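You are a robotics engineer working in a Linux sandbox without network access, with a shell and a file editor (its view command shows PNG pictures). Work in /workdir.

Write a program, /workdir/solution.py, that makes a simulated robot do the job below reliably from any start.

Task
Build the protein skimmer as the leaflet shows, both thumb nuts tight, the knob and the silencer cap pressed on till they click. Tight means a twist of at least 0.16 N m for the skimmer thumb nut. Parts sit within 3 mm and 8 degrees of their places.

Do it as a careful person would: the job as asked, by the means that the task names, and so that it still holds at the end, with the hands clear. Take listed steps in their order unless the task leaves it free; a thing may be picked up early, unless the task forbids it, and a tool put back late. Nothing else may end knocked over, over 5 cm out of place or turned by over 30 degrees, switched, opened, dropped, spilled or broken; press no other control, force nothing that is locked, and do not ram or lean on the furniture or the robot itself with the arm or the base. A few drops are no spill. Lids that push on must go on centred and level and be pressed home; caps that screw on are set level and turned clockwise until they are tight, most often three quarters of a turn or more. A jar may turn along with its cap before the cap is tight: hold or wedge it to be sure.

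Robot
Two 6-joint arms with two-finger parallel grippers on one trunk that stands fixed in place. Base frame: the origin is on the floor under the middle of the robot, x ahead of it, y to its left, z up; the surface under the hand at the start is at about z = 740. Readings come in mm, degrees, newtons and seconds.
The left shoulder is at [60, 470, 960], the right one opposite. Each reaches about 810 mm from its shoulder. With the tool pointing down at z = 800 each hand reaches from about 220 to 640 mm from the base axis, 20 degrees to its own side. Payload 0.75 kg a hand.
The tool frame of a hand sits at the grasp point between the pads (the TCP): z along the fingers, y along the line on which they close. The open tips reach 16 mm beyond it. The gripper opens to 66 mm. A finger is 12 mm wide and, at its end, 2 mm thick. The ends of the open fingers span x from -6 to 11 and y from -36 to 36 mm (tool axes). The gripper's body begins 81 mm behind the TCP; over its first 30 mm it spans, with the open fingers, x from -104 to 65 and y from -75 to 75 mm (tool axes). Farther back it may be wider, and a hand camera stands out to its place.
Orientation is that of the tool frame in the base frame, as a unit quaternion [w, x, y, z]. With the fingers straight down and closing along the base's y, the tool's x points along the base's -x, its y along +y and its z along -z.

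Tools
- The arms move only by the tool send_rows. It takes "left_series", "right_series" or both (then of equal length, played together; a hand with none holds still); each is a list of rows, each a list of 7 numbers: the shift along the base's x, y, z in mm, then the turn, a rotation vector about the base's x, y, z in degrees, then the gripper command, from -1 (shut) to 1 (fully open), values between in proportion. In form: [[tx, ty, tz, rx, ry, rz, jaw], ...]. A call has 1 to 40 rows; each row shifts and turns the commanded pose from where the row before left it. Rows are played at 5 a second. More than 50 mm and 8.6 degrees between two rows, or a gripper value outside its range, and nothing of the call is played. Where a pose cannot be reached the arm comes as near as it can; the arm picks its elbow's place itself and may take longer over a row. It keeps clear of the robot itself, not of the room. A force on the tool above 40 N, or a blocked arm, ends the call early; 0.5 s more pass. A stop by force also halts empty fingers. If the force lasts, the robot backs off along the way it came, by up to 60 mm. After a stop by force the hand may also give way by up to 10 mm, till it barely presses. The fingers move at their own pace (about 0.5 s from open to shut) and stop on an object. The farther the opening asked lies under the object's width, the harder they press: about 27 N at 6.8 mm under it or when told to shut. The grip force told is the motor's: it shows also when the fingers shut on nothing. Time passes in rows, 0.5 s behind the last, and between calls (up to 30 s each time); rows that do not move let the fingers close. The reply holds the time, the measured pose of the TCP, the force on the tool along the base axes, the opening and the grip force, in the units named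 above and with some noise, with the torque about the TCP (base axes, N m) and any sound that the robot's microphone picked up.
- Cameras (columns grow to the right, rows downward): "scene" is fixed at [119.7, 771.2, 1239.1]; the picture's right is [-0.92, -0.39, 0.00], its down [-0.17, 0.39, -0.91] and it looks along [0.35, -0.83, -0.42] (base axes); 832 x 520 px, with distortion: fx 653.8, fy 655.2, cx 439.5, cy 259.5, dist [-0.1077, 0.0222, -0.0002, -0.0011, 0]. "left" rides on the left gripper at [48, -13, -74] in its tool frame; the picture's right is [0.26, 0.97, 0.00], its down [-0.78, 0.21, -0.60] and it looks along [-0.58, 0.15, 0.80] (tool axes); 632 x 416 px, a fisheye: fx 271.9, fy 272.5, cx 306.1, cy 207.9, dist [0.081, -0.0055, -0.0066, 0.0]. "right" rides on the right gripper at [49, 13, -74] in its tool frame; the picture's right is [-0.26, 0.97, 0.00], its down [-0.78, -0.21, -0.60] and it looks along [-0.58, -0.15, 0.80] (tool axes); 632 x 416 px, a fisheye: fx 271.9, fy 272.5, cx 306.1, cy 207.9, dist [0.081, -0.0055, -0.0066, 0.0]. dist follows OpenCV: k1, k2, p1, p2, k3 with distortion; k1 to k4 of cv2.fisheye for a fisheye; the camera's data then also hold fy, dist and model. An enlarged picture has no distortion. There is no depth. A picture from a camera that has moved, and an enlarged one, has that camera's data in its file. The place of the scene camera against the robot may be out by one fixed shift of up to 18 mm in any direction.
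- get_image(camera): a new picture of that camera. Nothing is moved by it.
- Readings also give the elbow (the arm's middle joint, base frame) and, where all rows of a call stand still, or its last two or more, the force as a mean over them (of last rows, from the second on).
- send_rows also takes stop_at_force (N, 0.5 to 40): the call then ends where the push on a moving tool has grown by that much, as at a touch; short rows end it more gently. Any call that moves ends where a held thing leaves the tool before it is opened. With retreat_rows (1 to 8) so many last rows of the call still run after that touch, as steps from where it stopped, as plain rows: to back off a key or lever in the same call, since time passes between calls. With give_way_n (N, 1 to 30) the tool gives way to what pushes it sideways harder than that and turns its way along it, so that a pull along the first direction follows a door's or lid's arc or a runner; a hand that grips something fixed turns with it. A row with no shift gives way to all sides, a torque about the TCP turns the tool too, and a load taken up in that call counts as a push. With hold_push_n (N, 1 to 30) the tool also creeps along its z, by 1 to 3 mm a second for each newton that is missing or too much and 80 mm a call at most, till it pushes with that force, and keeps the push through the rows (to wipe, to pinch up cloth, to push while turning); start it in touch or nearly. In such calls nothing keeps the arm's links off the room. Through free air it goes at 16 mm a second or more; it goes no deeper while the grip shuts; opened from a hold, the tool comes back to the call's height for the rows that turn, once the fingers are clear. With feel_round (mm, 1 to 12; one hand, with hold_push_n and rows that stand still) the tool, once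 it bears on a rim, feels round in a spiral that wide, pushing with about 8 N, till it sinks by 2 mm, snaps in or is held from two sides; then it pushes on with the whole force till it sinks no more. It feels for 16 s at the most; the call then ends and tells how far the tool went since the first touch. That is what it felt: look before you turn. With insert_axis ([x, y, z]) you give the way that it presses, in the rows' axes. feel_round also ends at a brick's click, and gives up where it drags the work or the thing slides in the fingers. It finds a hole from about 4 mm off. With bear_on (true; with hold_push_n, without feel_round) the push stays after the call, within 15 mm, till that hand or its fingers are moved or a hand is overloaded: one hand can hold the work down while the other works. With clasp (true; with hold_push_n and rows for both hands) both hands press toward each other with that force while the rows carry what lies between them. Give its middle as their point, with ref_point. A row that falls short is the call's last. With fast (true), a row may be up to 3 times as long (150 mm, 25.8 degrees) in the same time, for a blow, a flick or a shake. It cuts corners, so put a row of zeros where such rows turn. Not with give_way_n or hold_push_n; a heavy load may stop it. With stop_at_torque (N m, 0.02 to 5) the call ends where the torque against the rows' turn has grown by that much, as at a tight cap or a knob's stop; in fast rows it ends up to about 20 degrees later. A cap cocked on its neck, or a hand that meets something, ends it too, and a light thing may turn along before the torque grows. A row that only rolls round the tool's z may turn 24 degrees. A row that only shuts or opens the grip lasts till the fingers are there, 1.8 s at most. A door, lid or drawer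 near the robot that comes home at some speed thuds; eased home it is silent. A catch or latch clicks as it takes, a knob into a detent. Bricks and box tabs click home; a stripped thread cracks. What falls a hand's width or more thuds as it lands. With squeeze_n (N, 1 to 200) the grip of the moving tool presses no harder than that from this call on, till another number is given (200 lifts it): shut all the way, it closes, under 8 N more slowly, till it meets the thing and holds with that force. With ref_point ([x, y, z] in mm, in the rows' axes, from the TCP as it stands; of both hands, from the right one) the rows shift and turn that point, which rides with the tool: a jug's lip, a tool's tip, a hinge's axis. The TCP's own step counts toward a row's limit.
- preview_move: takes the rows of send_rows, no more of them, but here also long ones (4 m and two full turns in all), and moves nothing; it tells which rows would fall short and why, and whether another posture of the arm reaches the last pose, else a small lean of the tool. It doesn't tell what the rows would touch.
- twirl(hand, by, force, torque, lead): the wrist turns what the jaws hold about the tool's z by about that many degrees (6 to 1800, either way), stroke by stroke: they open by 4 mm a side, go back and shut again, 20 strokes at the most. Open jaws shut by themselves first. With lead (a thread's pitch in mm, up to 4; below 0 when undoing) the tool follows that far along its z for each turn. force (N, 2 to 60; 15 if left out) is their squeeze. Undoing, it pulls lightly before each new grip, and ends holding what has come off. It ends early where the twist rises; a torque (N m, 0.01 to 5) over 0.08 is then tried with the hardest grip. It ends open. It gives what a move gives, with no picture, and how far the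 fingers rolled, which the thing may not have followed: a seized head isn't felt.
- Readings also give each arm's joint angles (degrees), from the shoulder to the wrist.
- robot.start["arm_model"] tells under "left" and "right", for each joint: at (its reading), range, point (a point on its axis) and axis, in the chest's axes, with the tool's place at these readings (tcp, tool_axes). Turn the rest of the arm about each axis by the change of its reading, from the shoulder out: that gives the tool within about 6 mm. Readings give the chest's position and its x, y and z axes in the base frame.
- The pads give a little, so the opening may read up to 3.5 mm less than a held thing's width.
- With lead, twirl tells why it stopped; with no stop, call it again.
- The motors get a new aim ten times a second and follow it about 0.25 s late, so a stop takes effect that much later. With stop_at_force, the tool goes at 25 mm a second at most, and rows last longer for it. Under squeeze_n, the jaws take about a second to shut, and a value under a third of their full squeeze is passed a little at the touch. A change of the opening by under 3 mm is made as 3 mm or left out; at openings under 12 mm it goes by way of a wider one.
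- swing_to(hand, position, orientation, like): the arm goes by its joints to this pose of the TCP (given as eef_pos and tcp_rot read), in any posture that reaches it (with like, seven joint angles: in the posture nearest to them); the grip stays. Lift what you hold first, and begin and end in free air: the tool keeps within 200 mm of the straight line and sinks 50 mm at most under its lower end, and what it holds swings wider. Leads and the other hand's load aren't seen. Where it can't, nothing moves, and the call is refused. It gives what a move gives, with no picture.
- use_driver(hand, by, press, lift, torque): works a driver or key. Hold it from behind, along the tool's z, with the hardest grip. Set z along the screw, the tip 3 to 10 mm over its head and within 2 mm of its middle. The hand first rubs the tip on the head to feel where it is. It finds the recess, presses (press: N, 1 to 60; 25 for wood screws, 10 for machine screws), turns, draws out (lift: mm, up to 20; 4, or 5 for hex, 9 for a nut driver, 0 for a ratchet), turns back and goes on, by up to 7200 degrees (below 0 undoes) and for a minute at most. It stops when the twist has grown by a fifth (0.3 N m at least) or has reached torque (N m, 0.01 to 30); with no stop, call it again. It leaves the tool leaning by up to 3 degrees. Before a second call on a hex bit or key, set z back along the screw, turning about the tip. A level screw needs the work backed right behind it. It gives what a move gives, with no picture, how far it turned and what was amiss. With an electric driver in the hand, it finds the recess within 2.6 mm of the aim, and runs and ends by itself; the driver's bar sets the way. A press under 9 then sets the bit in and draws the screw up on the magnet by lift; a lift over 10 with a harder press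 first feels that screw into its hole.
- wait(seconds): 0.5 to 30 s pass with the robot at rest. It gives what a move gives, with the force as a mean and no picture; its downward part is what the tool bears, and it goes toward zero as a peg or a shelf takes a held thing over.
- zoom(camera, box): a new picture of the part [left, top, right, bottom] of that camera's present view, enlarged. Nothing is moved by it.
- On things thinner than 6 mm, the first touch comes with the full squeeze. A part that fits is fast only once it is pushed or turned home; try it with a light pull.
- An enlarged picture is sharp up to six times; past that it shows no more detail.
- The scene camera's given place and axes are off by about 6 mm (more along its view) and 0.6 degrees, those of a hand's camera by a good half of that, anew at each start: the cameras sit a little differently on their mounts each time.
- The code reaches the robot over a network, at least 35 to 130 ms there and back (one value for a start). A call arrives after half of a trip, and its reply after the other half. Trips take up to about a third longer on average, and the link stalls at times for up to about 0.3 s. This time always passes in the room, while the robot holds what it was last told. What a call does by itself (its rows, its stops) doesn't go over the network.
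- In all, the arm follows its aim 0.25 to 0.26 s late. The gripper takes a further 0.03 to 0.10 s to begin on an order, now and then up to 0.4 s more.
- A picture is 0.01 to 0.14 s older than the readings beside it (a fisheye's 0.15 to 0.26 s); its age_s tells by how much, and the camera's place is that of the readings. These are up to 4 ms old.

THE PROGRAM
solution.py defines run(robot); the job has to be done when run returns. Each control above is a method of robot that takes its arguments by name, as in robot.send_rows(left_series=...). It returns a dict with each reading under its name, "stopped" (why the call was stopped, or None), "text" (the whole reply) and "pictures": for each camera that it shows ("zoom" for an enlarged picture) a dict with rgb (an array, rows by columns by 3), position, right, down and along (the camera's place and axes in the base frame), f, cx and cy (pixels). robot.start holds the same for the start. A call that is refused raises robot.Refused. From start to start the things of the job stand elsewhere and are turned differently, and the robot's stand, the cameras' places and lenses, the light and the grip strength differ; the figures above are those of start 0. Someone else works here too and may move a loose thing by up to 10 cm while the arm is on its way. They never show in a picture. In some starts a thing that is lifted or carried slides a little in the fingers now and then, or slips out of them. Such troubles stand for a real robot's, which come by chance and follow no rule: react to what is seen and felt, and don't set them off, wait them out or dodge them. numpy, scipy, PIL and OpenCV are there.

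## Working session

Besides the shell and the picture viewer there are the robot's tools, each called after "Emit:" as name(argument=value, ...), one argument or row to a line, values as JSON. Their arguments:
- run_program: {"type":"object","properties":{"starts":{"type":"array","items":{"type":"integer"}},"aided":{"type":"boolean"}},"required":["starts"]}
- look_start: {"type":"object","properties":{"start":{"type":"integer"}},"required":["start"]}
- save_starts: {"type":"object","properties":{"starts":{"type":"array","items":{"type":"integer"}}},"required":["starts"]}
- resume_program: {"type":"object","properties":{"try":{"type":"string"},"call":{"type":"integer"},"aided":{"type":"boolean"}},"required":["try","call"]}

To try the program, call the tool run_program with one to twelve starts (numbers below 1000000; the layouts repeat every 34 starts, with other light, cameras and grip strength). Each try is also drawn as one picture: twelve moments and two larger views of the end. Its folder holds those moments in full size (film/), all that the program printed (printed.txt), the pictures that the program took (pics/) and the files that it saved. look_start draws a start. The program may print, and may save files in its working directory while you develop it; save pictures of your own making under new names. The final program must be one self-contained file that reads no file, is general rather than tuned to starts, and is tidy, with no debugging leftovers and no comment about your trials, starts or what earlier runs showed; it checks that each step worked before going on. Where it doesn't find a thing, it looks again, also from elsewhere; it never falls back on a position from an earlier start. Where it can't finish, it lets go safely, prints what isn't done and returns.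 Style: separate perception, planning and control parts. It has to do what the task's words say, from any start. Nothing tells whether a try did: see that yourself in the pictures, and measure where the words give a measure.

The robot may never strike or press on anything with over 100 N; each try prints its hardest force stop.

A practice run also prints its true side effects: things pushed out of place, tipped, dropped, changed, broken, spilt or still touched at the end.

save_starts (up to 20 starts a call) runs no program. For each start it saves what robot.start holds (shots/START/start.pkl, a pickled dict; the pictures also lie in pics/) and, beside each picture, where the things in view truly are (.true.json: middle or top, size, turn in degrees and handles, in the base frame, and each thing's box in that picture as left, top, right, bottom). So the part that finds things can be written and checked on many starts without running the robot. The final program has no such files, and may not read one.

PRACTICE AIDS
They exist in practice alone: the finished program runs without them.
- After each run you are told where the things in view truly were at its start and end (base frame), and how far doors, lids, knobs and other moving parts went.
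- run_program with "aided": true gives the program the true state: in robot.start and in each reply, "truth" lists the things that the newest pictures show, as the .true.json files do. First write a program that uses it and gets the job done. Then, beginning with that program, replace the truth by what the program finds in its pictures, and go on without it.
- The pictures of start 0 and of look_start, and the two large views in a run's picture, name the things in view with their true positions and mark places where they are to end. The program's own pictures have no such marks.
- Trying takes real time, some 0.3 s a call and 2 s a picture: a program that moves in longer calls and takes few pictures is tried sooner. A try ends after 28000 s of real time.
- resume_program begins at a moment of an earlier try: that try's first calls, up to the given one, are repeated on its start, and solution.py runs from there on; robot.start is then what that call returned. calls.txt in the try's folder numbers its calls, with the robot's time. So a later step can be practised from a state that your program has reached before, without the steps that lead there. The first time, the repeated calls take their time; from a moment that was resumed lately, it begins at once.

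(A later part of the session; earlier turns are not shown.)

```bash
cd /workdir && cat src/d_edges.py src/e_world.py src/f_eyes.py
```

```text
# ======================================================================
# Perception: pictures, colours and the fit of an outline to a picture
# ======================================================================

def ramp(value, zero, one):
    return np.clip((value - zero) / (one - zero), 0, 1)


class Picture:
    """An undistorted picture with its colours balanced on the table top, at any coarseness."""

    TABLE_COLOUR = np.array([0.88, 1.0, 0.82], np.float32)
    CONTRAST = np.array([[0.33, 0.34, 0.33], [-1.4, 2.8, -1.4], [1.2, 0.0, -1.2]], np.float32)

    def __init__(self, data, usual_table=None):
        self.rgb = data["rgb"]
        self.f, self.centre = data["f"], np.array([data["cx"], data["cy"]])
        self.size = np.array(self.rgb.shape[1::-1])
        self.table = self.table_colour(usual_table)
        self.balanced = (self.rgb * (self.TABLE_COLOUR / self.table)).astype(np.float32)
        self.levels = {}

    def table_colour(self, usual):
        small = cv2.resize(self.rgb, None, fx=0.125, fy=0.125, interpolation=cv2.INTER_AREA).reshape(-1, 3) + 1.0
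        r, g, b = np.log(small).T
        green = (np.abs(g - (r + b) / 2 - 0.18) < 0.09) & (np.abs(r - b - 0.05) < 0.3) & (small[:, 1] > 50)
        self.table_share = green.mean()
        if self.table_share > 0.12 or (usual is None and green.any()):
            return np.percentile(small[green], 60, axis=0)
        return self.TABLE_COLOUR * 150 if usual is None else usual

    def level(self, scale):
        """The picture shrunk by a factor, and how much each pixel looks like each material."""
        if scale not in self.levels:
            image = self.balanced
            if scale > 1:
                image = cv2.resize(image, None, fx=1 / scale, fy=1 / scale, interpolation=cv2.INTER_AREA)
            image = cv2.GaussianBlur(image, (0, 0), 0.7)
            self.levels[scale] = image
        return self.levels[scale]

    def project(self, points):
        return points[..., :2] / np.maximum(points[..., 2:], 1e-3) * self.f + self.centre

    def rays(self, pixels):
        return unit(np.c_[(pixels - self.centre) / self.f, np.ones(len(pixels))])

    def contains(self, pixels, margin=0):
        return np.all((pixels > margin) & (pixels < self.size - 1 - margin), axis=-1)


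def likeness(colours):
    """How much balanced colours look like each material, from 0 to 1, along a new last axis."""
    r, g, b = np.moveaxis(np.log(colours + 0.03), -1, 0)
    green, warm, light = g - (r + b) / 2, r - b, colours.max(-1)
    grey = ramp(np.abs(warm), 0.42, 0.28) * ramp(r - g, 0.25, 0.15)
    like = np.zeros(colours.shape[:-1] + (FINGER + 1,), np.float32)
    like[..., TABLE] = ramp(green, 0.06, 0.11) * grey * ramp(light, 0.15, 0.3)
    like[..., WHITE] = ramp(green, 0.12, 0.07) * grey * ramp(light, 0.35, 0.5)
    like[..., RED] = ramp(r - g, 0.25, 0.45) * ramp(green, -0.04, -0.12)
    like[..., BLUE] = ramp(warm, -0.3, -0.55)
    like[..., YELLOW] = ramp(g - b, 0.55, 0.8) * ramp(green, 0.1, 0.2)
    like[..., BLACK] = like[..., FINGER] = ramp(light, 0.6, 0.38) * ramp(np.abs(warm), 0.7, 0.45)
    like[..., WOOD] = ramp(warm, 0.25, 0.38) * ramp(np.abs(green - 0.04), 0.14, 0.08) * ramp(light, 0.25, 0.4)
    return like


KNOWN_COLOUR = np.isin(np.arange(FINGER + 1), (TABLE, WHITE, RED, BLUE, YELLOW, BLACK, WOOD, FINGER))


class Outline:
    """The edge points that a shape shows in a picture, with the materials expected on their two sides."""

    def __init__(self, picture, solids, T, others, scale=1.0, most=450):
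        eye = inv(T)[:3, 3]
        rows = []
        for k, solid in enumerate(solids):
            if solid.outlined:
                reach = max(norm(eye - np.clip(eye, solid.low, solid.high)), 40.0)
                for points, tangents, f0, f1 in solid.outline(eye, max(5, 2.5 * scale) * reach / picture.f):
                    rows.append(np.c_[points, tangents, np.tile([k, f0, f1, solid.material], (len(points), 1))])
        rows = np.vstack(rows)
        seen = apply(T, rows[:, :3])
        rows = rows[(seen[:, 2] > 5) & picture.contains(picture.project(seen), 3 * scale)]
        rows = rows[spread(len(rows), 4 * most)]
        seen = apply(T, rows[:, :3])
        pixels = picture.project(seen)
        along = unit(picture.project(seen + 0.01 * rows[:, 3:6] @ T[:3, :3].T) - pixels)
        normals = np.c_[-along[:, 1], along[:, 0]]
        offsets = np.array([-0.3, 0.3, -2.0 * scale, 2.0 * scale])
        rays = picture.rays((pixels + offsets[:, None, None] * normals).reshape(-1, 2))
        depth, material, owner, face = (a.reshape(4, -1) for a in cast_rays([(solids, T), *others], rays))
        own = (owner[:2] == rows[:, 6]) & ((face[:2] == rows[:, 7]) | (face[:2] == rows[:, 8]))
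        glass = rows[:, 9] == GLASS
        visible = np.where(glass, (depth[:2] > np.linalg.norm(seen, axis=1) - 1.5).all(0),
                           own.any(0) & ((owner[0] != owner[1]) | (face[0] != face[1])))
        clean = (material[0] == material[2]) & (material[1] == material[3])
        contour = (material[2] != material[3]) & KNOWN_COLOUR[material[2:]].any(0) & ~glass
        contour &= ~np.isin(material[2:], (BLACK, FINGER)).all(0)
        keep = np.flatnonzero(visible & clean)
        keep = keep[spread(len(keep), most)]
        self.points, self.normals = rows[keep, :3], normals[keep]
        self.sides, self.contour, self.glass = material[2:, keep], contour[keep], glass[keep]
        self.solid, self.faces = rows[keep, 6].astype(int), rows[keep, 7:9].astype(int)
        self.weights = np.where(self.contour, 1.0, np.where(self.glass, 0.7, 0.35))

    def __len__(self):
        return len(self.points)

    def jacobian(self, picture, T):
        """Pixels that each point moves along its normal for a twist of the shape, in the camera's axes."""
        seen = apply(T, self.points)
        n = self.normals * picture.f / seen[:, 2:]
        pull = np.c_[n, -(n * seen[:, :2]).sum(1) / seen[:, 2]]
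        return np.c_[pull, np.cross(seen - T[:3, 3], pull)]

    def strength(self, step):
        """From 0 to 1, how clear an edge a step in colour is; one row for each point."""
        soft = np.where(self.glass, 0.035, 0.07)[:, None]
        return step ** 2 / (step ** 2 + soft ** 2)

    def agreement(self, first_before, first_after, second_before, second_after):
        """From 0 to 1, how well the change of material across an edge is the expected one."""
        change = np.maximum(first_before - first_after, second_after - second_before)
        both = (first_before - first_after + second_after - second_before) / 2
        agree = np.where(KNOWN_COLOUR[self.sides].all(0)[:, None], (change + both) / 2, change)
        return np.where(self.contour[:, None], np.clip(0.15 + 1.1 * agree, 0, 1), 1)


def spread(count, most):
    """At most so many indices, evenly spread."""
    return np.arange(count) if count <= most else (np.arange(most) * (count / most)).astype(int)


def colour_step(before, after):
    return np.linalg.norm((after - before) @ Picture.CONTRAST.T, axis=-1)


class Fit:
    """A shape's pose in a camera's axes as one picture shows it."""

    def __init__(self, picture, solids, guess, spread_of_guess, others):
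        self.picture, self.solids, self.others = picture, solids, others
        self.guess, self.T = guess, guess
        self.covariance = spread_of_guess + np.diag([0.02] * 3 + [1e-6] * 3)
        self.prior = np.linalg.inv(self.covariance)
        self.quality, self.count = 0.0, 0
        self.information, self.pull = np.zeros((6, 6)), np.zeros(6)

    def outline(self, T, scale, most=450):
        """The outline at a pose; what is not fixed to the camera shifts along with the shape."""
        moved = T @ inv(self.guess)
        others = [(solids, P if fixed else moved @ P) for solids, P, fixed in self.others]
        return Outline(self.picture, self.solids, T, others, scale, most)

    def candidates(self, budget=6000, most=4):
        """The best poses on a grid over what is uncertain, and the coarseness at which they were sought."""
        outline = self.outline(self.guess, 1.0, 160)
        if len(outline) < 8:
            return [], 1.0
        root = np.linalg.cholesky(self.covariance)
        _, moves, ways = np.linalg.svd(outline.jacobian(self.picture, self.guess) @ root, full_matrices=False)
        moves = np.maximum(moves / math.sqrt(len(outline)), 1e-6)
        for scale in SCALES:
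            counts = np.floor(3.2 * moves / (1.3 * scale) + 0.3)
            if np.prod(2 * counts + 1) <= 2 * budget:
                break
        axes = [np.arange(-n, n + 1) * 1.3 * scale / m for n, m in zip(counts, moves)]
        grid = np.stack(np.meshgrid(*axes), -1).reshape(-1, 6)
        grid = grid[np.linalg.norm(grid, axis=1) < 3.6]
        twists = grid @ ways @ root.T
        scores = self.score(outline, twists, scale) - 0.004 * (grid ** 2).sum(1)
        best = []
        floor = 0.75 * scores.max()
        while len(best) < most and scores.max() > floor:
            k = scores.argmax()
            best.append(nudged(self.guess, twists[k]))
            scores[np.linalg.norm((grid - grid[k]) * moves, axis=1) < 2.8 * scale] = -np.inf
        return best, scale

    def score(self, outline, twists, scale):
        seen = apply(self.guess, outline.points)
        levers = np.cross(np.eye(3)[None], (seen - self.guess[:3, 3])[:, None])
        motion = np.concatenate([np.tile(np.eye(3), (len(seen), 1, 1)), levers], axis=1).astype(np.float32)
        pixels = self.picture.project(seen[:, None].astype(np.float32) + twists.astype(np.float32) @ motion)
        return edge_score(self.picture, outline, pixels, outline.normals[:, None], scale)

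    def edges(self, outline, T, scale, reach):
        """Along each normal: where the picture has edges, and how well each suits the point."""
        centre = (self.picture.project(apply(T, outline.points)) + 0.5) / scale - 0.5
        steps = np.arange(-reach - 3, reach + 4)
        line = centre[:, None] + steps[None, :, None] * outline.normals[:, None]
        sideways = outline.normals[:, None, ::-1] * [1, -1]
        image = self.picture.level(scale)
        colours = sum(cv2.remap(image, (line + k * sideways).astype(np.float32), None, cv2.INTER_LINEAR,
                                borderMode=cv2.BORDER_REPLICATE) for k in (-1.5, 0, 1.5)) / 3
        step = colour_step(colours[:, :-2], colours[:, 2:])
        left, middle, right = step[:, 1:-3], step[:, 2:-2], step[:, 3:-1]
        like, row = likeness(colours), np.arange(len(outline))
        first, second = like[row, :, outline.sides[0]], like[row, :, outline.sides[1]]
        suits = outline.strength(middle / (colours[:, 3:-3].mean(-1) + 0.15))
        suits = suits * outline.agreement(first[:, :-6], first[:, 6:], second[:, :-6], second[:, 6:])
        suits = suits * ((middle >= left) & (middle > right)) * (middle / (middle.max(1, keepdims=True) + 1e-9)) ** 0.25
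        where = steps[3:-3] + np.clip(0.5 * (right - left) / np.maximum(2 * middle - left - right, 1e-9), -0.5, 0.5)
        return where * scale, suits

    def refine(self, T, scale, outline):
        """Pulls the outline onto the edges near it; gives the pose and the share of the outline that found one."""
        where, suits = self.edges(outline, T, scale, 5)
        J = outline.jacobian(self.picture, T)
        per_mm = np.linalg.norm(J[:, :3], axis=1)
        variance = (0.35 * scale) ** 2 + (0.08 * per_mm) ** 2
        tolerance = np.maximum(0.9 * scale, 0.22 * per_mm)
        offset, twist, row = twist_between(self.guess, T), np.zeros(6), np.arange(len(outline))
        for width in (3.0, 2.2, 1.6, 1.2, 1.0, 1.0):
            miss = (where - (J @ twist)[:, None]) / (width * tolerance[:, None])
            belief = suits * np.exp(-0.5 * miss ** 2)
            pick = belief.argmax(1)
            found = belief[row, pick] * outline.weights
            weights = found / variance * min(1.0, 30 / max(found.sum(), 1e-6))
            information, pull = J.T @ (weights[:, None] * J), J.T @ (weights * where[row, pick])
            twist = np.linalg.solve(information + self.prior, pull - self.prior @ offset)
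        self.information, self.pull = information, pull + information @ offset
        self.matches = (outline, T, where[row, pick], found)
        return nudged(T, twist), found.sum() / outline.weights.sum()

    def run(self):
        starts, scale = self.candidates()
        scales = [s for s in SCALES if s <= scale][::-2]
        scales = [scale] * 2 + scales[1:] + [1.0] * (1 + (scales[-1] > 1))
        for k, scale in enumerate(scales):
            ranked = []
            for T in starts:
                outline = self.outline(T, scale, 450 if scale == 1 else 250)
                if len(outline) >= 8:
                    ranked.append(self.refine(self.refine(T, scale, outline)[0], scale, outline) + (len(outline),))
                elif scale > 1:
                    ranked.append((T, 0.0, 0))
            ranked.sort(key=lambda entry: -entry[1])
            if not ranked:
                self.quality, self.count = 0.0, 0
                return self
            self.T, self.quality, self.count = ranked[0]
            starts = [T for T, quality, _ in ranked[:max(1, min(3 - k, len(scales) - k - 1))] if quality >= 0.8 * self.quality]
        return self


SCALES = (1.0, 1.4, 2.0, 2.8, 4.0, 5.6, 8.0, 11.0, 16.0, 22.0)


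def edge_score(picture, outline, pixels, normals, scale):
    """How well an outline suits the picture at each of many placings; pixels is points by placings by 2."""
    image = picture.level(scale)
    height, width = image.shape[:2]
    colours = image.reshape(-1, 3)
    index = []
    for side in (-1.3, 1.3):
        at = (pixels + 0.5) / scale + side * normals
        index.append(np.clip(at[..., 1], 0, height - 1).astype(int) * width + np.clip(at[..., 0], 0, width - 1).astype(int))
    used, place = np.zeros(len(colours), bool), np.zeros(len(colours), int)
    used[index[0]] = used[index[1]] = True
    place[used] = np.arange(used.sum())
    colours, before, after = colours[used], place[index[0]], place[index[1]]
    like, light = likeness(colours), colours.mean(1)
    first, second = outline.sides[0][:, None], outline.sides[1][:, None]
    suits = outline.strength(colour_step(colours[before], colours[after]) / ((light[before] + light[after]) / 2 + 0.15))
    suits *= outline.agreement(like[before, first], like[after, first], like[before, second], like[after, second])
    return outline.weights @ suits / outline.weights.sum()


# ======================================================================
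# Perception: one estimate of the arms' errors, the cameras and all things
# ======================================================================

def spreads(level=0.0, height=0.0, tilt=0.0, turn=0.0):
    """Standard deviations of a twist, from millimetres and degrees."""
    return np.array([level, level, height, tilt * DEG, tilt * DEG, turn * DEG])


def both_parts(R):
    """A rotation as it acts on twists."""
    return np.kron(np.eye(2), R)


class Frame:
    """A pose in its parent's axes, or in the room's if it has none."""

    def __init__(self, estimate, parent, local, spread):
        self.parent, self.local = parent, local
        self.slot = estimate.add(self, spread)

    @property
    def T(self):
        return pose_of(self.parent) @ self.local

    def hangs_on(self, other):
        return self.parent is not None and (self.parent is other or self.parent.hangs_on(other))

    def motion(self):
        """The frame's twist in the room for each of its six errors."""
        return both_parts(pose_of(self.parent)[:3, :3])

    def correct(self, change):
        self.local = nudged(self.local, change)


def pose_of(frame):
    return np.eye(4) if frame is None else frame.T


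class Joints(Frame):
    """An arm's tool as its joints place it: each joint reads wrong by a fixed angle."""

    def __init__(self, estimate, shoulder):
        super().__init__(estimate, shoulder, np.eye(4), np.radians([0.8, 0.4, 0.4, 2.2, 2.0, 2.6]))
        self.read, self.offsets = np.zeros(6), np.zeros(6)

    @property
    def angles(self):
        return self.read + self.offsets

    def motion(self):
        return super().motion() @ jacobian(self.angles)

    def correct(self, change=0.0):
        self.offsets = self.offsets + change
        self.local = forward(self.angles)


class Estimate:
    """A Kalman filter over frames that hang on one another."""

    def __init__(self):
        self.frames, self.P = [], np.zeros((0, 0))

    def add(self, frame, spread):
        slot = slice(len(self.P), len(self.P) + 6)
        self.P = np.pad(self.P, (0, 6))
        self.P[slot, slot] = np.diag(spread ** 2)
        self.frames.append(frame)
        return slot

    def sensitivity(self, frame, point):
        H = np.zeros((6, len(self.P)))
        while frame is not None:
            motion = frame.motion()
            motion[:3] += np.cross(motion[3:].T, point - frame.T[:3, 3]).T
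            H[:, frame.slot], frame = motion, frame.parent
        return H

    def relative(self, frame, observer):
        """The frame's pose in the observer's axes, and how that depends on all errors."""
        T, back = frame.T, inv(pose_of(observer))
        H = self.sensitivity(frame, T[:3, 3]) - self.sensitivity(observer, T[:3, 3])
        return back @ T, both_parts(back[:3, :3]) @ H

    def expected(self, frame, observer):
        """The frame's pose in the observer's axes, and its covariance."""
        T, H = self.relative(frame, observer)
        return T, H @ self.P @ H.T

    def observe(self, frame, observer, seen, information, pull=0.0):
        """Takes in that the frame lies at a pose in the observer's axes, as surely as the information says."""
        done = np.zeros(len(self.P))
        for _ in range(3):
            T, H = self.relative(frame, observer)
            gain = self.P @ H.T @ np.linalg.inv(np.eye(6) + information @ H @ self.P @ H.T)
            change = gain @ (pull + information @ (twist_between(T, seen) + H @ done)) - done
            for each in self.frames:
                each.correct(change[each.slot])
            done += change
            if np.abs(change.reshape(-1, 6) / spreads(1, 1, 0.3, 0.3)).max() < 1:
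                break
        self.P = self.P - gain @ information @ H @ self.P
        self.P = (self.P + self.P.T) / 2

    def attach(self, frame, parent):
        """From now on the frame moves with another one."""
        frame.local, H = self.relative(frame, parent)
        frame.parent = parent
        self.P[frame.slot] = H @ self.P
        self.P[:, frame.slot] = self.P @ H.T

    def loosen(self, frame, spread, about=None):
        """The frame may have moved: the spread is in the axes and about the origin of a pose, or the frame's own."""
        about = frame.T if about is None else about
        motion = both_parts(about[:3, :3]) * spread
        motion[:3] += np.cross(motion[3:].T, frame.T[:3, 3] - about[:3, 3]).T
        motion = frame.motion().T @ motion
        self.P[frame.slot, frame.slot] += motion @ motion.T

    def fade(self, frame, kept, spread):
        """Forgets part of what is known of a frame that strays round its parent."""
        frame.local = nudged(np.eye(4), kept * twist_between(np.eye(4), frame.local))
        self.P[frame.slot] *= kept
        self.P[:, frame.slot] *= kept
        self.P[frame.slot, frame.slot] += np.diag(spread ** 2) * (1 - kept ** 2)

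    def put(self, frame, parent, local, spread):
        """Forgets where the frame was, and starts anew from a guess."""
        self.fade(frame, 0.0, spread)
        frame.parent, frame.local = parent, local


# ======================================================================
# Perception: cameras
# ======================================================================

def camera_pose(data):
    U, _, V = np.linalg.svd(np.array([data["right"], data["down"], data["along"]]).T)
    return pose(data["position"], U @ V)


class Camera:
    """The scene camera, or the one on an arm."""

    SHARPEST_BOX = 100

    def __init__(self, robot, name, estimate, arm=None):
        self.robot, self.name, self.arm = robot, name, arm
        self.lens = robot.start["pictures"][name]
        self.size = np.array(self.lens["rgb"].shape[1::-1])
        self.table = Picture(self.lens).table
        if arm is None:
            self.frame = Frame(estimate, None, camera_pose(self.lens), spreads(11, 11, 0.6, 0.6))
        else:
            self.mount = inv(arm.read_pose) @ camera_pose(self.lens)
            self.frame = Frame(estimate, arm.tool, self.mount, spreads(2.8, 2.8, 0.35, 0.35))

    def pixels(self, points):
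        """Where points of the room lie in the camera's own, distorted picture."""
        seen, lens = apply(inv(self.frame.T), points), self.lens
        angle = np.arctan2(np.linalg.norm(seen[:, :2], axis=1), seen[:, 2])[:, None]
        out = np.tan(np.minimum(angle, 0.9)) if self.arm is None else np.minimum(angle, 1.3)
        out = out * (1 + lens["dist"][0] * out ** 2 + lens["dist"][1] * out ** 4)
        return unit(seen[:, :2]) * out * lens["f"] + [lens["cx"], lens["cy"]]

    def take(self, points=None, margin=6):
        """An enlarged picture round some points of the room, or of the whole view; None if they are out of view."""
        low, high = np.zeros(2), self.size
        if points is not None:
            pixels = self.pixels(points)
            low, high = np.maximum(pixels.min(0) - margin, 0), np.minimum(pixels.max(0) + margin, self.size)
            if np.any(high - low < 2 * margin):
                return None
            lacking = np.maximum(self.SHARPEST_BOX - (high - low), 0) / 2
            low, high = np.maximum(low - lacking, 0), np.minimum(high + lacking, self.size)
        data = self.robot.zoom(camera=self.name, box=[int(v) for v in (*low, *high)])["pictures"]["zoom"]
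        if self.arm is not None:
            self.arm.take_pose(camera_pose(data) @ inv(self.mount), self.arm.joints.read, 0.15 * DEG)
        picture = Picture(data, self.table)
        if picture.table_share > 0.3:
            self.table = picture.table
        return picture


class Thing:
    """A part of the kit, or a stand that parts lie on."""

    def __init__(self, name, kind, estimate):
        self.name, self.kind, self.solids = name, kind, SHAPES[kind]
        self.corners = bounds(self.solids)
        self.height = self.corners[:, 2].max()
        self.round = all(isinstance(solid, Lathe) for solid in self.solids)
        self.radius = self.corners[:, 0].max()
        on_top = [r for solid in self.solids if isinstance(solid, Lathe) for r, z in solid.a if z == self.height]
        self.rim = sum(on_top) / 2
        self.frame = Frame(estimate, None, np.eye(4), spreads())
        self.located = False

    @property
    def T(self):
        return self.frame.T

    def standing_spread(self, level):
        """How far off the pose of a thing that stands on the table may be."""
        return spreads(level, 0.1, 0.03, 0 if self.round else 0.7 * level)


class World:
    """The arms, the cameras and the things, and how pictures correct what is known of them."""

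    def __init__(self, robot):
        self.estimate = estimate = Estimate()
        self.arms = [Arm(robot, side, estimate) for side in ("left", "right")]
        self.scene = Camera(robot, "scene", estimate)
        self.eyes = {arm: Camera(robot, arm.side, estimate, arm) for arm in self.arms}
        self.things = {name: Thing(name, name, estimate) for name in SHAPES if name != "thumb nut"}
        self.things.update({name: Thing(name, "thumb nut", estimate) for name in ("first nut", "second nut")})
        self.table_edge = PLATFORM_X

    def other(self, arm):
        return self.arms[arm is self.arms[0]]

    def located(self):
        return [thing for thing in self.things.values() if thing.located]

    def jostle(self, thing, amount):
        """A thing may have shifted within its play, and so may all that it stands on."""
        for each in self.located():
            if each is thing or thing.frame.hangs_on(each.frame):
                play = spreads(0.1, 0.1, 0.1, 0 if each.round else 0.1) * (amount if each is thing else 0.5)
                self.estimate.loosen(each.frame, play if each.frame.parent else each.standing_spread(0.3 * amount) * [1, 1, 0, 0, 0, 1])

    def slipped(self, arm, thing, amount):
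        """A held thing may have slid or swung between the pads."""
        self.estimate.loosen(thing.frame, amount * np.array([1, 0.2, 1, 0.4 * DEG, 2 * DEG, 0.7 * DEG]), arm.T @ pose(PADS))

    def in_view(self, camera, picture, but):
        """What may hide a thing or show behind it: solids, their pose in the camera's axes, and whether that is fixed."""
        back = inv(camera.frame.T)
        placed = [(thing.solids, thing.T, not thing.frame.hangs_on(but)) for thing in self.located() if thing.frame is not but]
        for arm in self.arms:
            bodies = arm.bodies(arm.angles, None if arm.tool is but else arm.width, arm is not camera.arm)
            placed += [(solids, T, True) for solids, T in bodies]
        shown = [(table_top(self.table_edge), back, True)]
        for solids, T, fixed in placed:
            corners = apply(back @ T, bounds(solids))
            pixels = picture.project(corners)
            if np.any(corners[:, 2] > 0) and np.all((pixels.max(0) > 0) & (pixels.min(0) < picture.size)):
                shown.append((solids, back @ T, fixed))
        return shown

    def fit(self, camera, picture, solids, frame):
        guess, covariance = self.estimate.expected(frame, camera.frame)
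        return Fit(picture, solids, guess, covariance, self.in_view(camera, picture, frame)).run()

    def accept(self, camera, fit, frame):
        """Takes a fit into the estimate, allowing for the faults of the shapes."""
        sight = fit.T[:3, 3]
        doubt = np.diag(spreads(0.06, 0.06, 0.04, 0.04) ** 2)
        doubt[:3, :3] += np.outer(sight, sight) * 0.002 ** 2
        soften = np.linalg.inv(np.eye(6) + fit.information @ doubt)
        pull = fit.pull - fit.information @ twist_between(fit.guess, fit.T)
        self.estimate.observe(frame, camera.frame, fit.T, soften @ fit.information, soften @ pull)

    def picture(self, camera, points=None, margin=6):
        if any(arm.unsettled for arm in self.arms):
            reply = camera.robot.wait(seconds=0.5)
            for arm in self.arms:
                arm.take(reply)
                arm.unsettled = False
        return camera.take(points, margin)

    def look(self, camera, *things, around=None):
        """Measures things in one new picture; gives those that were seen well."""
        if around is None:
            around = np.vstack([apply(thing.T, thing.corners) for thing in things])
        picture, seen = self.picture(camera, around), []
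        for thing in things if picture is not None else ():
            fit = self.fit(camera, picture, thing.solids, thing.frame)
            if fit.quality > 0.3 and fit.count > 30:
                self.accept(camera, fit, thing.frame)
                seen.append(thing)
        return seen

    def look_at_fingers(self, arm):
        camera = self.eyes[arm]
        picture = self.picture(camera, apply(arm.T, [[4, -40, 16], [4, 40, 16], [-10, 0, -10]]))
        fit = self.fit(camera, picture, fingers(arm.width), arm.tool)
        if fit.quality > 0.4:
            self.accept(camera, fit, arm.tool)
```

```bash
cd /workdir && cat src/g_arm.py src/h_plan.py
```

```text
# ======================================================================
# Control: one soft arm
# ======================================================================

class Trouble(Exception):
    """A step did not go as planned."""


class Arm:
    """Moves a tool to true poses, making up for the sag and friction of the joints."""

    OPEN = 66.0
    STIFFNESS = np.array([43, 265, 227, 10.4, 37, 10.4]) * 1000
    PLAY = spreads(0.25, 0.25, 0.06, 0.1)

    def __init__(self, robot, side, estimate):
        self.robot, self.side, self.estimate = robot, side, estimate
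        self.sign = 1 if side == "left" else -1
        self.origin = np.round(np.add(robot.start["chest position"], robot.start["arm_model"][side]["point"][1]))
        self.shoulder = Frame(estimate, None, pose(self.origin + 4 * EX), spreads(3, 1.5, 0.3, 0.3))
        self.joints = Joints(estimate, self.shoulder)
        self.tool = Frame(estimate, self.joints, np.eye(4), self.PLAY)
        self.opening, self.push, self.extra_sag = self.OPEN, 0.0, np.zeros(6)
        self.take(robot.start)
        self.last_aim, self.command, self.unsettled = self.joints.read, forward(self.joints.read), False

    @property
    def T(self):
        return self.tool.T

    @property
    def angles(self):
        return self.joints.angles

    def bodies(self, q, width=OPEN, with_camera=True):
        """The solids of the hand and the links at some joint angles, with their poses; no width leaves out the fingers."""
        joints = apply(self.shoulder.T, chain(q)[0])
        hand = HAND_BODY + hand_camera(self.sign) * with_camera + ([] if width is None else fingers(width))
        links = [(ARM_LINK, pose(a, turn_onto(EZ, unit(b - a)))) for a, b in zip(joints[1:3], joints[2:4])]
        return [(hand, self.pose_at(q)), *links]

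    def take(self, reply):
        """Notes the readings of a reply."""
        self.text, self.stopped = reply["text"], reply["stopped"]
        self.width = reply[f"{self.side}_grip_width"]
        self.force = np.array(reply[f"{self.side}_force"])
        self.torque = np.array(reply[f"{self.side}_ft_torque"])
        q = np.radians(np.delete(reply[f"{self.side}_joint angles"], 2))
        q[[0, 3, 5]] *= -self.sign
        self.read_pose = pose(reply[f"{self.side}_eef_pos"], from_quaternion(reply[f"{self.side}_tcp_rot"]))
        self.take_pose(self.read_pose, q, 0.035 * DEG)

    def take_pose(self, T, q, spread):
        """Sharpens joint angles by a read pose of the tool."""
        weights = 1 / spreads(0.07, 0.07, 0.04, 0.04)
        A = np.vstack([jacobian(q) * weights[:, None], np.eye(6) / spread])
        b = np.concatenate([twist_between(forward(q), shifted(T, -self.origin)) * weights, np.zeros(6)])
        q = q + np.linalg.lstsq(A, b, rcond=None)[0]
        self.estimate.fade(self.tool, 0.96 * math.exp(-norm(q - self.joints.read) / 0.3), self.PLAY)
        self.joints.read = q
        self.joints.correct()

    def solve(self, T, limits=True):
        """The true joint angles for a true pose of the tool, or None."""
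        return inverse(inv(self.shoulder.T) @ T @ inv(self.tool.local), limits)

    def pose_at(self, q):
        return self.shoulder.T @ forward(q) @ self.tool.local

    def azimuth(self, point):
        return math.atan2(point[1] - self.origin[1], point[0] - self.origin[0])

    def sag(self, q):
        return np.radians([0, 0.17, 0.16, 1.0, 0.5, 0]) * weight_torques(q) + self.extra_sag

    def friction(self, q):
        return np.radians([0.26, 0.11 * max(weight_torques(q)[1], 4), 0.48, 0.17, 0.12, 0.18])

    def aim(self, q, coming_from):
        """What the motors must be told so that the joints come to rest at true angles."""
        return q - self.joints.offsets - self.sag(q) + self.friction(q) * np.tanh((q - coming_from) / (0.02 * DEG))

    def send(self, aims, **options):
        """Plays motor aims as rows, adding rows where they lie too far apart."""
        rows, jaw = [], float(np.clip(2 * self.opening / self.OPEN - 1, -1, 1))
        for aim in aims:
            target = forward(aim)
            step = twist_between(self.command, target)
            count = int(max(norm(step[:3]) / 49, norm(step[3:]) / (8.5 * DEG))) + 1
            rows += [[*(step / spreads(1, 1, 1, 1) / count).tolist(), jaw]] * count
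            self.command = target
        self.last_aim, self.unsettled = aims[-1], True
        for first in range(0, len(rows), 40):
            self.take(self.robot.send_rows(**{f"{self.side}_series": rows[first:first + 40]}, **options))
            if self.stopped:
                self.last_aim, self.command, self.push = self.joints.read, forward(self.joints.read), 0.0
                raise Trouble(f"the {self.side} arm stopped: {self.stopped}")
            if "out of reach" in self.text:
                self.anchor()
                raise Trouble(f"the {self.side} arm fell short")

    def anchor(self):
        """Tells the arm outright to stay where it is, so that the pose that rows count from is known."""
        self.last_aim, self.unsettled = self.aim(self.angles, self.angles), True
        self.command = forward(self.last_aim)
        self.take(self.robot.swing_to(hand=self.side, position=(self.command[:3, 3] + self.origin).tolist(),
                                      orientation=[float(v) for v in to_quaternion(self.command[:3, :3])]))

    def follow(self, path, push=0.0, **options):
        """Goes through true joint angles, one to a row; to push down, each joint is bent as far as that force bends it."""
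        pushes = np.linspace(self.push, push, len(path) + 1)[1:]
        self.push = push
        self.send([self.aim(q, before) - force * jacobian(q)[2] / self.STIFFNESS
                   for before, q, force in zip([self.angles, *path], path, pushes)], **options)

    def rest(self, seconds=0.5):
        self.take(self.robot.wait(seconds=seconds))

    def swing(self, *stations):
        """Goes through joint angles by the joints, easing into the last."""
        path = []
        for a, b in zip([self.angles, *stations], stations):
            for count in range(int(np.abs(b - a).max() / (9 * DEG)) + 1, 80):
                poses = [forward(a + (b - a) * k / count) for k in range(count + 1)]
                steps = np.array([twist_between(A, B) for A, B in zip(poses, poses[1:])]) / spreads(42, 42, 7.6, 7.6)
                if np.linalg.norm(steps.reshape(-1, 3), axis=1).max() < 1:
                    break
            path += [a + (b - a) * (k + 1) / count for k in range(count)]
        before = [self.angles, *path][-2]
        self.follow(path[:-1] + [before + (path[-1] - before) * share for share in (0.65, 0.93, 1)])

    def straight(self, start, end, step):
        """Joint angles along a straight line between two poses of the tool."""
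        twist = twist_between(start, end)
        count = int(max(norm(twist[:3]) / step, norm(twist[3:]) / (7 * DEG))) + 1
        path = [self.solve(nudged(start, twist * (k + 1) / count), limits=False) for k in range(count)]
        if any(q is None for q in path):
            raise Trouble(f"the {self.side} arm cannot reach along its way")
        return path

    def move(self, T, step=15.0, **options):
        self.follow(self.straight(self.T, T, step), **options)

    def settle(self, T, level=0.5, height=1.0, tries=5):
        """Corrects the tool's place until the readings put it at a pose."""
        for _ in range(tries):
            miss = twist_between(self.T, T)
            if norm(miss[:2]) < level and abs(miss[2]) < height:
                return
            self.move(T)
            if min(norm(miss[:3]), norm(twist_between(self.T, T)[:3])) > 5:
                self.relax()
                raise Trouble(f"the {self.side} hand met something")
            error = np.clip(self.angles - self.solve(T, limits=False), -0.4 * DEG, 0.4 * DEG)
            self.extra_sag = 0.9 * self.extra_sag + 0.25 * error

    def grip(self, opening, **options):
        """Opens or shuts the fingers while the arm stays."""
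        self.opening = opening
        self.send([self.last_aim], **options)

    def press(self, force):
        self.move(raised(self.T, -1), 0.3, push=force)

    def relax(self):
        """Takes the strain out of the joints where they are."""
        self.follow([self.angles] * 2)


# ======================================================================
# Planning: clearance, ways through the air, grasps and places
# ======================================================================

SPINS = np.radians(np.arange(0, 360, 15))
LEANS = np.radians([0, 10, -10, 20, -20, 28, -28, 35, -35, 41, 46, 52])


def surface(solids, spacing):
    return np.vstack([solid.surface(spacing) for solid in solids])


@functools.lru_cache
def cloud(kind):
    return surface(SHAPES[kind], 5.0)


def beyond(value, limit, scale):
    """A cost that grows with the square of how far a value lies past a limit."""
    return max((value - limit) / scale, 0.0) ** 2


class Obstacles:
    """Points to keep clear of."""

    def __init__(self, clouds):
        self.points = np.vstack([np.zeros((0, 3)), *clouds])

    @classmethod
    def of_things(cls, placed):
        return cls(apply(T, cloud(thing.kind)) for thing, T in placed)

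    @classmethod
    def of_arm(cls, arm, *postures):
        return cls(apply(T, surface(solids, 22.0)) for q in postures for solids, T in arm.bodies(q))

    def near(self, point, radius):
        return Obstacles([self.points[np.linalg.norm(self.points[:, :2] - point[:2], axis=1) < radius]])

    def gap(self, solids, T, enough):
        """The distance to some solids at a pose, if it is less than enough."""
        lowest = apply(T, bounds(solids))[:, 2].min()
        x, y, z = points = apply(inv(T), self.points[self.points[:, 2] > lowest - enough]).T.copy()
        for solid in solids:
            low, high = solid.low - max(enough, 0), solid.high + max(enough, 0)
            near = (z > low[2]) & (z < high[2]) & (x > low[0]) & (x < high[0]) & (y > low[1]) & (y < high[1])
            if near.any():
                enough = min(enough, solid.distance(points[:, near].T).min())
        return enough


def height_over_table(solids, T):
    """How far blocks stay from the table, and from the platform that the arms stand on."""
    x, _, z = apply(T, np.vstack([solid.corners for solid in solids])).T
    return np.minimum(z - TABLE_Z, np.maximum(x - PLATFORM_X, z - PLATFORM_Z)).min()


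def posture_cost(q):
    """Low where the elbow is bent, the wrist is far from straight and no joint is near its end."""
    if q is None:
        return math.inf
    _, _, elbow, twist, pitch, roll = q / DEG
    return beyond(elbow, 52, -18) + beyond(pitch, 35, -14) + (twist / 75) ** 2 + 0.5 * (roll / 150) ** 4


def grasp(thing, spin, lean, side=1):
    """The tool's pose in a part's axes. A nut is held on the wrist's axis, so that the wrist can turn it."""
    grip, R = GRIPS[thing.kind], tool_axes(spin, lean)
    pads = PADS * [0, 1, 1] if thing.kind == "thumb nut" and lean == 0 else PADS
    return pose([*grip.centre, grip.height] + side * grip.wall * R[:, 1] - R @ pads, R)


def touch(thing, spin, lean):
    """The tool's pose in a part's axes with the fingertips resting on its top."""
    R = tool_axes(spin, lean)
    return pose(thing.height * EZ - R @ (PADS + [5 * np.sign(lean), 0, 2]), R)


def touch_width(thing):
    return 2 * thing.rim - (4 if GRIPS[thing.kind].wall else 1.7)


def open_width(thing):
    return min(GRIPS[thing.kind].width + 12, Arm.OPEN)


def approach_height(thing, T, tool):
    """How far the tool must rise from a grasp till the fingertips are well above the part."""
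    return apply(T, thing.corners)[:, 2].max() - apply(tool, PADS)[2] + 24


def home_posture(arm):
    return arm.solve(pose([250, 380 * arm.sign, 1030], tool_axes(-0.4 * arm.sign)))


class Carry(NamedTuple):
    """An arm takes a part by a grasp and sets it at a pose."""
    cost: float = math.inf
    arm: Arm = None
    grasp: np.ndarray = None
    goal: np.ndarray = None


class Planner:
    def __init__(self, world):
        self.world = world
        self.reserved = []

    def standing(self, *but):
        """The things that stand in the room, with their poses."""
        return [(thing, thing.T) for thing in self.world.located()
                if thing not in but and not any(thing.frame.hangs_on(arm.tool) for arm in self.world.arms)]

    def way(self, arm, goal):
        """Joint angles to pass on the lowest free way to a posture, or None."""
        things = Obstacles.of_things(self.standing())
        other = self.world.other(arm)
        neighbour = Obstacles.of_arm(other, other.angles)
        held = [thing for thing in self.world.located() if thing.frame.parent is arm.tool]

        def gap(q):
            bodies = arm.bodies(q, max(arm.opening, arm.width))
            floor = height_over_table(*bodies[0]) + 8
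            for thing in held:
                bodies.append((thing.solids, arm.pose_at(q) @ thing.frame.local))
                floor = min(floor, apply(bodies[-1][1], thing.corners)[:, 2].min() - TABLE_Z + 8)
            return min(floor, *(min(things.gap(*body, 22), neighbour.gap(*body, 50) - 28) for body in bodies))

        def free(stations, margin):
            for a, b in zip([start, *stations], stations):
                for share in np.linspace(0, 1, int(np.abs(b - a) @ [520, 350, 250, 200, 200, 110] / 18) + 2)[1:]:
                    q = a + (b - a) * share
                    allowed = min(near - 2 + 0.05 * norm(forward(q)[:3, 3] - point) for point, near in ends)
                    if gap(q) < min(margin, allowed):
                        return False
            return True

        start = arm.angles
        ends = [(forward(q)[:3, 3], gap(q)) for q in (start, goal)]
        lowest = min(point[2] for point, _ in ends)
        for margin in (20, 12, 6):
            if free([goal], margin):
                return [goal]
            for detour, rise in itertools.product((False, True), range(40, 440, 45)):
                middle = (climb(home_posture(arm), lowest + rise) or [home_posture(arm)])[-1:] * detour
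                stations = climb(start, lowest + rise) + middle + climb(goal, lowest + rise)[::-1] + [goal]
                if free(stations, margin):
                    return stations
        return None

    def grasp_costs(self, arm, thing, T, grasps, rise, obstacles, bound, opening=None):
        """For each grasp of a part at a pose, the cost of coming to it from above."""
        hand, tips = HAND_BODY + hand_camera(arm.sign), fingers(opening or open_width(thing))
        itself = Obstacles.of_things([(thing, T)])
        costs = np.full(len(grasps), math.inf)
        for k, G in enumerate(grasps):
            tool = T @ G
            cost = posture_cost(arm.solve(tool))
            if cost >= bound[k] or min(height_over_table(tips, tool) - 1.2, height_over_table(hand, tool) - 6) < 0:
                continue
            top = max(rise, approach_height(thing, T, tool))
            cost = max(cost, 0.7 * posture_cost(arm.solve(raised(tool, top + 8))))
            gap = 14.0
            for up in np.linspace(4, top, 3) if cost < bound[k] else ():
                at = raised(tool, up)
                gap = obstacles.gap(tips, at, obstacles.gap(hand, at, gap + 4) - 4)
                if gap < 2.5 or itself.gap(tips, at, 3) < 1.5 or itself.gap(hand, at, 8) < 7:
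                    break
            else:
                costs[k] = cost + beyond(gap, 14, -7)
        return costs

    def carry(self, thing, start, goal, rise=0.0, leans=LEANS, bound=math.inf, placed=None):
        """The best way for one arm to take a part from one pose to another."""
        everything = Obstacles.of_things(self.standing(thing) if placed is None else placed)
        here, there = (everything.near(T[:3, 3], 260) for T in (start, goal))
        best, lift = Carry(bound), GRIPS[thing.kind].lift
        for lean, arm, side in itertools.product(leans, self.world.arms, (1, -1) if GRIPS[thing.kind].wall else (1,)):
            own = (lean / (28 * DEG)) ** 2 + 0.3 * (lean < 0)
            if own >= best.cost:
                continue
            grasps = [grasp(thing, spin, lean, side) for spin in SPINS]
            taking = own + self.grasp_costs(arm, thing, start, grasps, lift, here, np.full(len(SPINS), best.cost - own))
            first = np.full(len(SPINS), taking.argmin()) if thing.round else np.arange(len(SPINS))
            if taking.min() >= best.cost:
                continue
            left = np.where(np.isinf(taking[first]), 0, min(best.cost, 1e9) - taking[first])
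            total = taking[first] + self.grasp_costs(arm, thing, goal, grasps, rise, there, left)
            k = total.argmin()
            if total[k] < best.cost:
                best = Carry(total[k], arm, grasps[first[k]], spun(goal, SPINS[k] - SPINS[first[k]]))
        return best if best.arm else Carry()

    def push(self, thing, goal):
        """The best way to push a part down to a pose with the fingertips, one of them on its higher side."""
        obstacles, best = Obstacles.of_things(self.standing(thing)).near(goal[:3, 3], 260), Carry()
        for lean, arm in itertools.product(LEANS[:7], self.world.arms):
            touches = [touch(thing, spin, lean) for spin in SPINS]
            own = (lean / (20 * DEG)) ** 2 + np.array([
                norm(twist_between(arm.T, goal @ G) / spreads(300, 300, 180, 180))
                + (np.cross(thing.T[:3, 2], (goal @ G)[:3, 1])[2] / (3 * DEG)) ** 2 for G in touches])
            costs = own + self.grasp_costs(arm, thing, goal, touches, thing.T[2, 3] - goal[2, 3] + 24, obstacles,
                                           best.cost - own, touch_width(thing) + 5)
            if costs.min() < best.cost:
                best = Carry(costs.min(), arm, touches[costs.argmin()], goal)
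        return best

    def crowded(self, arm, poses):
        """Whether the other arm is too near for the tool to go to some poses."""
        other = self.world.other(arm)
        neighbour = Obstacles.of_arm(other, other.angles)
        postures = [arm.solve(T, limits=False) for T in poses]
        return any(neighbour.gap(*body, 35) < 35 for q in postures if q is not None for body in arm.bodies(q))

    def free_places(self, thing):
        """Poses on the table at which a part would stand clear of everything, the handiest first."""
        taken = np.vstack([apply(T, cloud(other.kind))[::3, :2] for other, T in self.standing(thing)])
        radius = np.linalg.norm(cloud(thing.kind)[:, :2], axis=1).max()
        spots = lattice(np.arange(270, 600, 20), np.arange(-480, 481, 20)).astype(float)
        room = cKDTree(taken).query(spots)[0] - radius
        for other, T in self.reserved:
            room = np.minimum(room, cKDTree(apply(T, cloud(other.kind))[:, :2]).query(spots)[0] - radius - 35)
        reach = np.min([np.linalg.norm(spots - arm.origin[:2], axis=1) for arm in self.world.arms], axis=0)
        cost = np.abs(reach - 470) / 100 + np.linalg.norm(spots - thing.T[:2, 3], axis=1) / 300 + 2 * ramp(room, 50, 10)
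        cost[(room < 12) | (spots[:, 0] - radius < self.world.table_edge + 20)] = math.inf
        while cost.min() < math.inf:
            spot = spots[cost.argmin()]
            cost[np.linalg.norm(spots - spot, axis=1) < 55] = math.inf
            for turn in (0,) if thing.round else (0, 1, -1, 2):
                yield pose([*spot, TABLE_Z], rot_z(yaw_of(thing.T) + turn * math.pi / 2))

    def aside(self, thing):
        """A carry of a part to a free place."""
        best = Carry()
        for count, place in enumerate(self.free_places(thing)):
            best = min(best, self.carry(thing, thing.T, place, bound=best.cost), key=lambda carry: carry.cost)
            if best.cost < 1 + 0.5 * count:
                break
        return best

    def route(self, thing, goal, rise=0.0, leans=LEANS):
        """The carries that bring a part to a pose: one, or two with a new grasp on the table between them."""
        direct = self.carry(thing, thing.T, goal, rise, leans)
        best, bound = [direct] if direct.arm else [], direct.cost - 3
        for count, place in enumerate(self.free_places(thing)):
            if bound < 1.5 + 0.4 * count:
                break
            second = self.carry(thing, place, goal, rise, leans, bound)
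            first = self.carry(thing, thing.T, place, bound=bound - second.cost) if second.arm else second
            if first.arm:
                best, bound = [first, second], first.cost + second.cost
        return best

    def in_the_way(self, T):
        """The things that would stand too near the base at a pose."""
        plate, near = SHAPES["base"][0], []
        for thing, at in self.standing(self.world.things["base"]):
            points = apply(inv(T) @ at, cloud(thing.kind)[::4]) * [1, 1, 0] + 6 * EZ
            roomy = thing.round and thing.kind not in ("pump", "bubble plate", "body tube")
            if thing.frame.parent is None and plate.distance(points).min() < (35 if roomy else 14):
                near.append(thing)
        return near

    def work_place(self):
        """A pose for the base at which both arms reach it well and the nuts can be turned from straight above."""
        base, plate = self.world.things["base"], self.world.things["cone plate"]
        shoulders = np.array([arm.origin[:2] for arm in self.world.arms])
        poses = [pose([x, y, TABLE_Z], rot_z(yaw)) for x, y, yaw in lattice(range(290, 420, 15), range(-120, 121, 20), SPINS[::2])]
        ranked = []
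        for T in [base.T] + poses:
            studs = apply(T, [step.seat for step in LEAFLET if step.finish == "screw"])
            reach = np.linalg.norm(studs[:, None, :2] - shoulders, axis=2)
            if reach.min(1).max() < 565 and apply(T, base.corners)[:, 0].min() > self.world.table_edge + 5:
                near = self.in_the_way(T)
                if all(thing.round for thing in near):
                    cost = beyond(reach.mean(0).max(), 530, 35) + beyond(reach.min(1).max(), 520, 30) + len(near)
                    ranked.append((cost, T, near))
        best, bound = None, math.inf
        for count, (cost, T, near) in enumerate(sorted(ranked, key=lambda entry: entry[0])):
            if cost + 0.15 * count >= bound:
                break
            if not np.allclose(T, base.T):
                cost += 1 + 0.5 * min(self.carry(base, base.T, T, placed=self.standing(base, *near)).cost, 30)
            if cost < bound:
                placed = self.standing(base, plate, *near) + [(base, T)]
                cost += 0.5 * min(self.carry(plate, plate.T, T @ pose((0, -10, 127)), 35, placed=placed).cost, 10)
            if cost < bound:
                best, bound = T, cost
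        return best

    def viewpoints(self, arm, point, clear_of=(), distances=(230, 280, 340), hidden_by=(), radius=25.0):
        """Postures from which a hand's camera sees a point from the side, the best first."""
        things = Obstacles.of_things(self.standing())
        other = self.world.other(arm)
        neighbour = Obstacles.of_arm(other, *(clear_of or [other.angles]))
        placed = [(thing.solids, T) for thing, T in self.standing()] + list(hidden_by)
        ranked = []
        for distance, around, elevation in itertools.product(distances, range(-60, 61, 20), (22, 35, 50)):
            q = view_posture(arm, point, distance, arm.azimuth(point) + around * DEG, elevation * DEG)
            if q is None:
                continue
            bodies = arm.bodies(q, Arm.OPEN)
            if height_over_table(*bodies[0]) < 40 or any(things.gap(*body, 25) < 25 or neighbour.gap(*body, 60) < 60
                                                         for body in bodies):
                continue
            eye = (arm.pose_at(q) @ self.world.eyes[arm].frame.local)[:3, 3]
            targets = point + np.linspace(-radius, radius, 7)[:, None] * unit(np.cross(point - eye, EZ))
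            depth = cast_rays([(solids, shifted(T, -eye)) for solids, T in placed], unit(targets - eye))[0]
            cost = 6 * np.mean(depth < distance - radius - 15) + distance / 100 + elevation / 30 + norm(q - arm.angles) / 3
            ranked.append((cost + 0.5 * posture_cost(q) + beyond(eye[0], 200, -70), q))
        return [q for _, q in sorted(ranked, key=lambda entry: entry[0])]


def climb(q, level):
    """Postures that take the tool straight up to a level over the shoulder, drawing it in where the arm is too short."""
    T, stations = forward(q), []
    rise = level - T[2, 3]
    for up in np.linspace(0, rise, int(rise / 70) + 2)[1:] if rise > 5 else ():
        wrist = T[:3, 3] - T[:3, 2] * HAND + up * EZ
        wrist[2] = min(wrist[2], 480)
        wrist[:2] *= min(1, math.sqrt(599 ** 2 - wrist[2] ** 2) / norm(wrist[:2]))
        higher = inverse(pose(wrist + T[:3, 2] * HAND, T[:3, :3]), limits=False)
        higher[5] = q[5] + wrap(higher[5] - q[5])
        stations.append(np.clip(higher, JOINT_LOW, JOINT_HIGH))
    return stations


def view_posture(arm, point, distance, azimuth, elevation, roll=0.0):
    """Joint angles at which the hand's camera looks between the fingers at a point, or None."""
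    sight = rot_z(azimuth) @ rot_y(elevation) @ EX
    R = tool_axes(azimuth, 0, roll)
    R = turn_onto(R @ unit([-0.6, 0.16 * arm.sign, 1]), sight) @ R
    return arm.solve(pose(point - sight * distance - R @ [48, -13 * arm.sign, -74], R))
```

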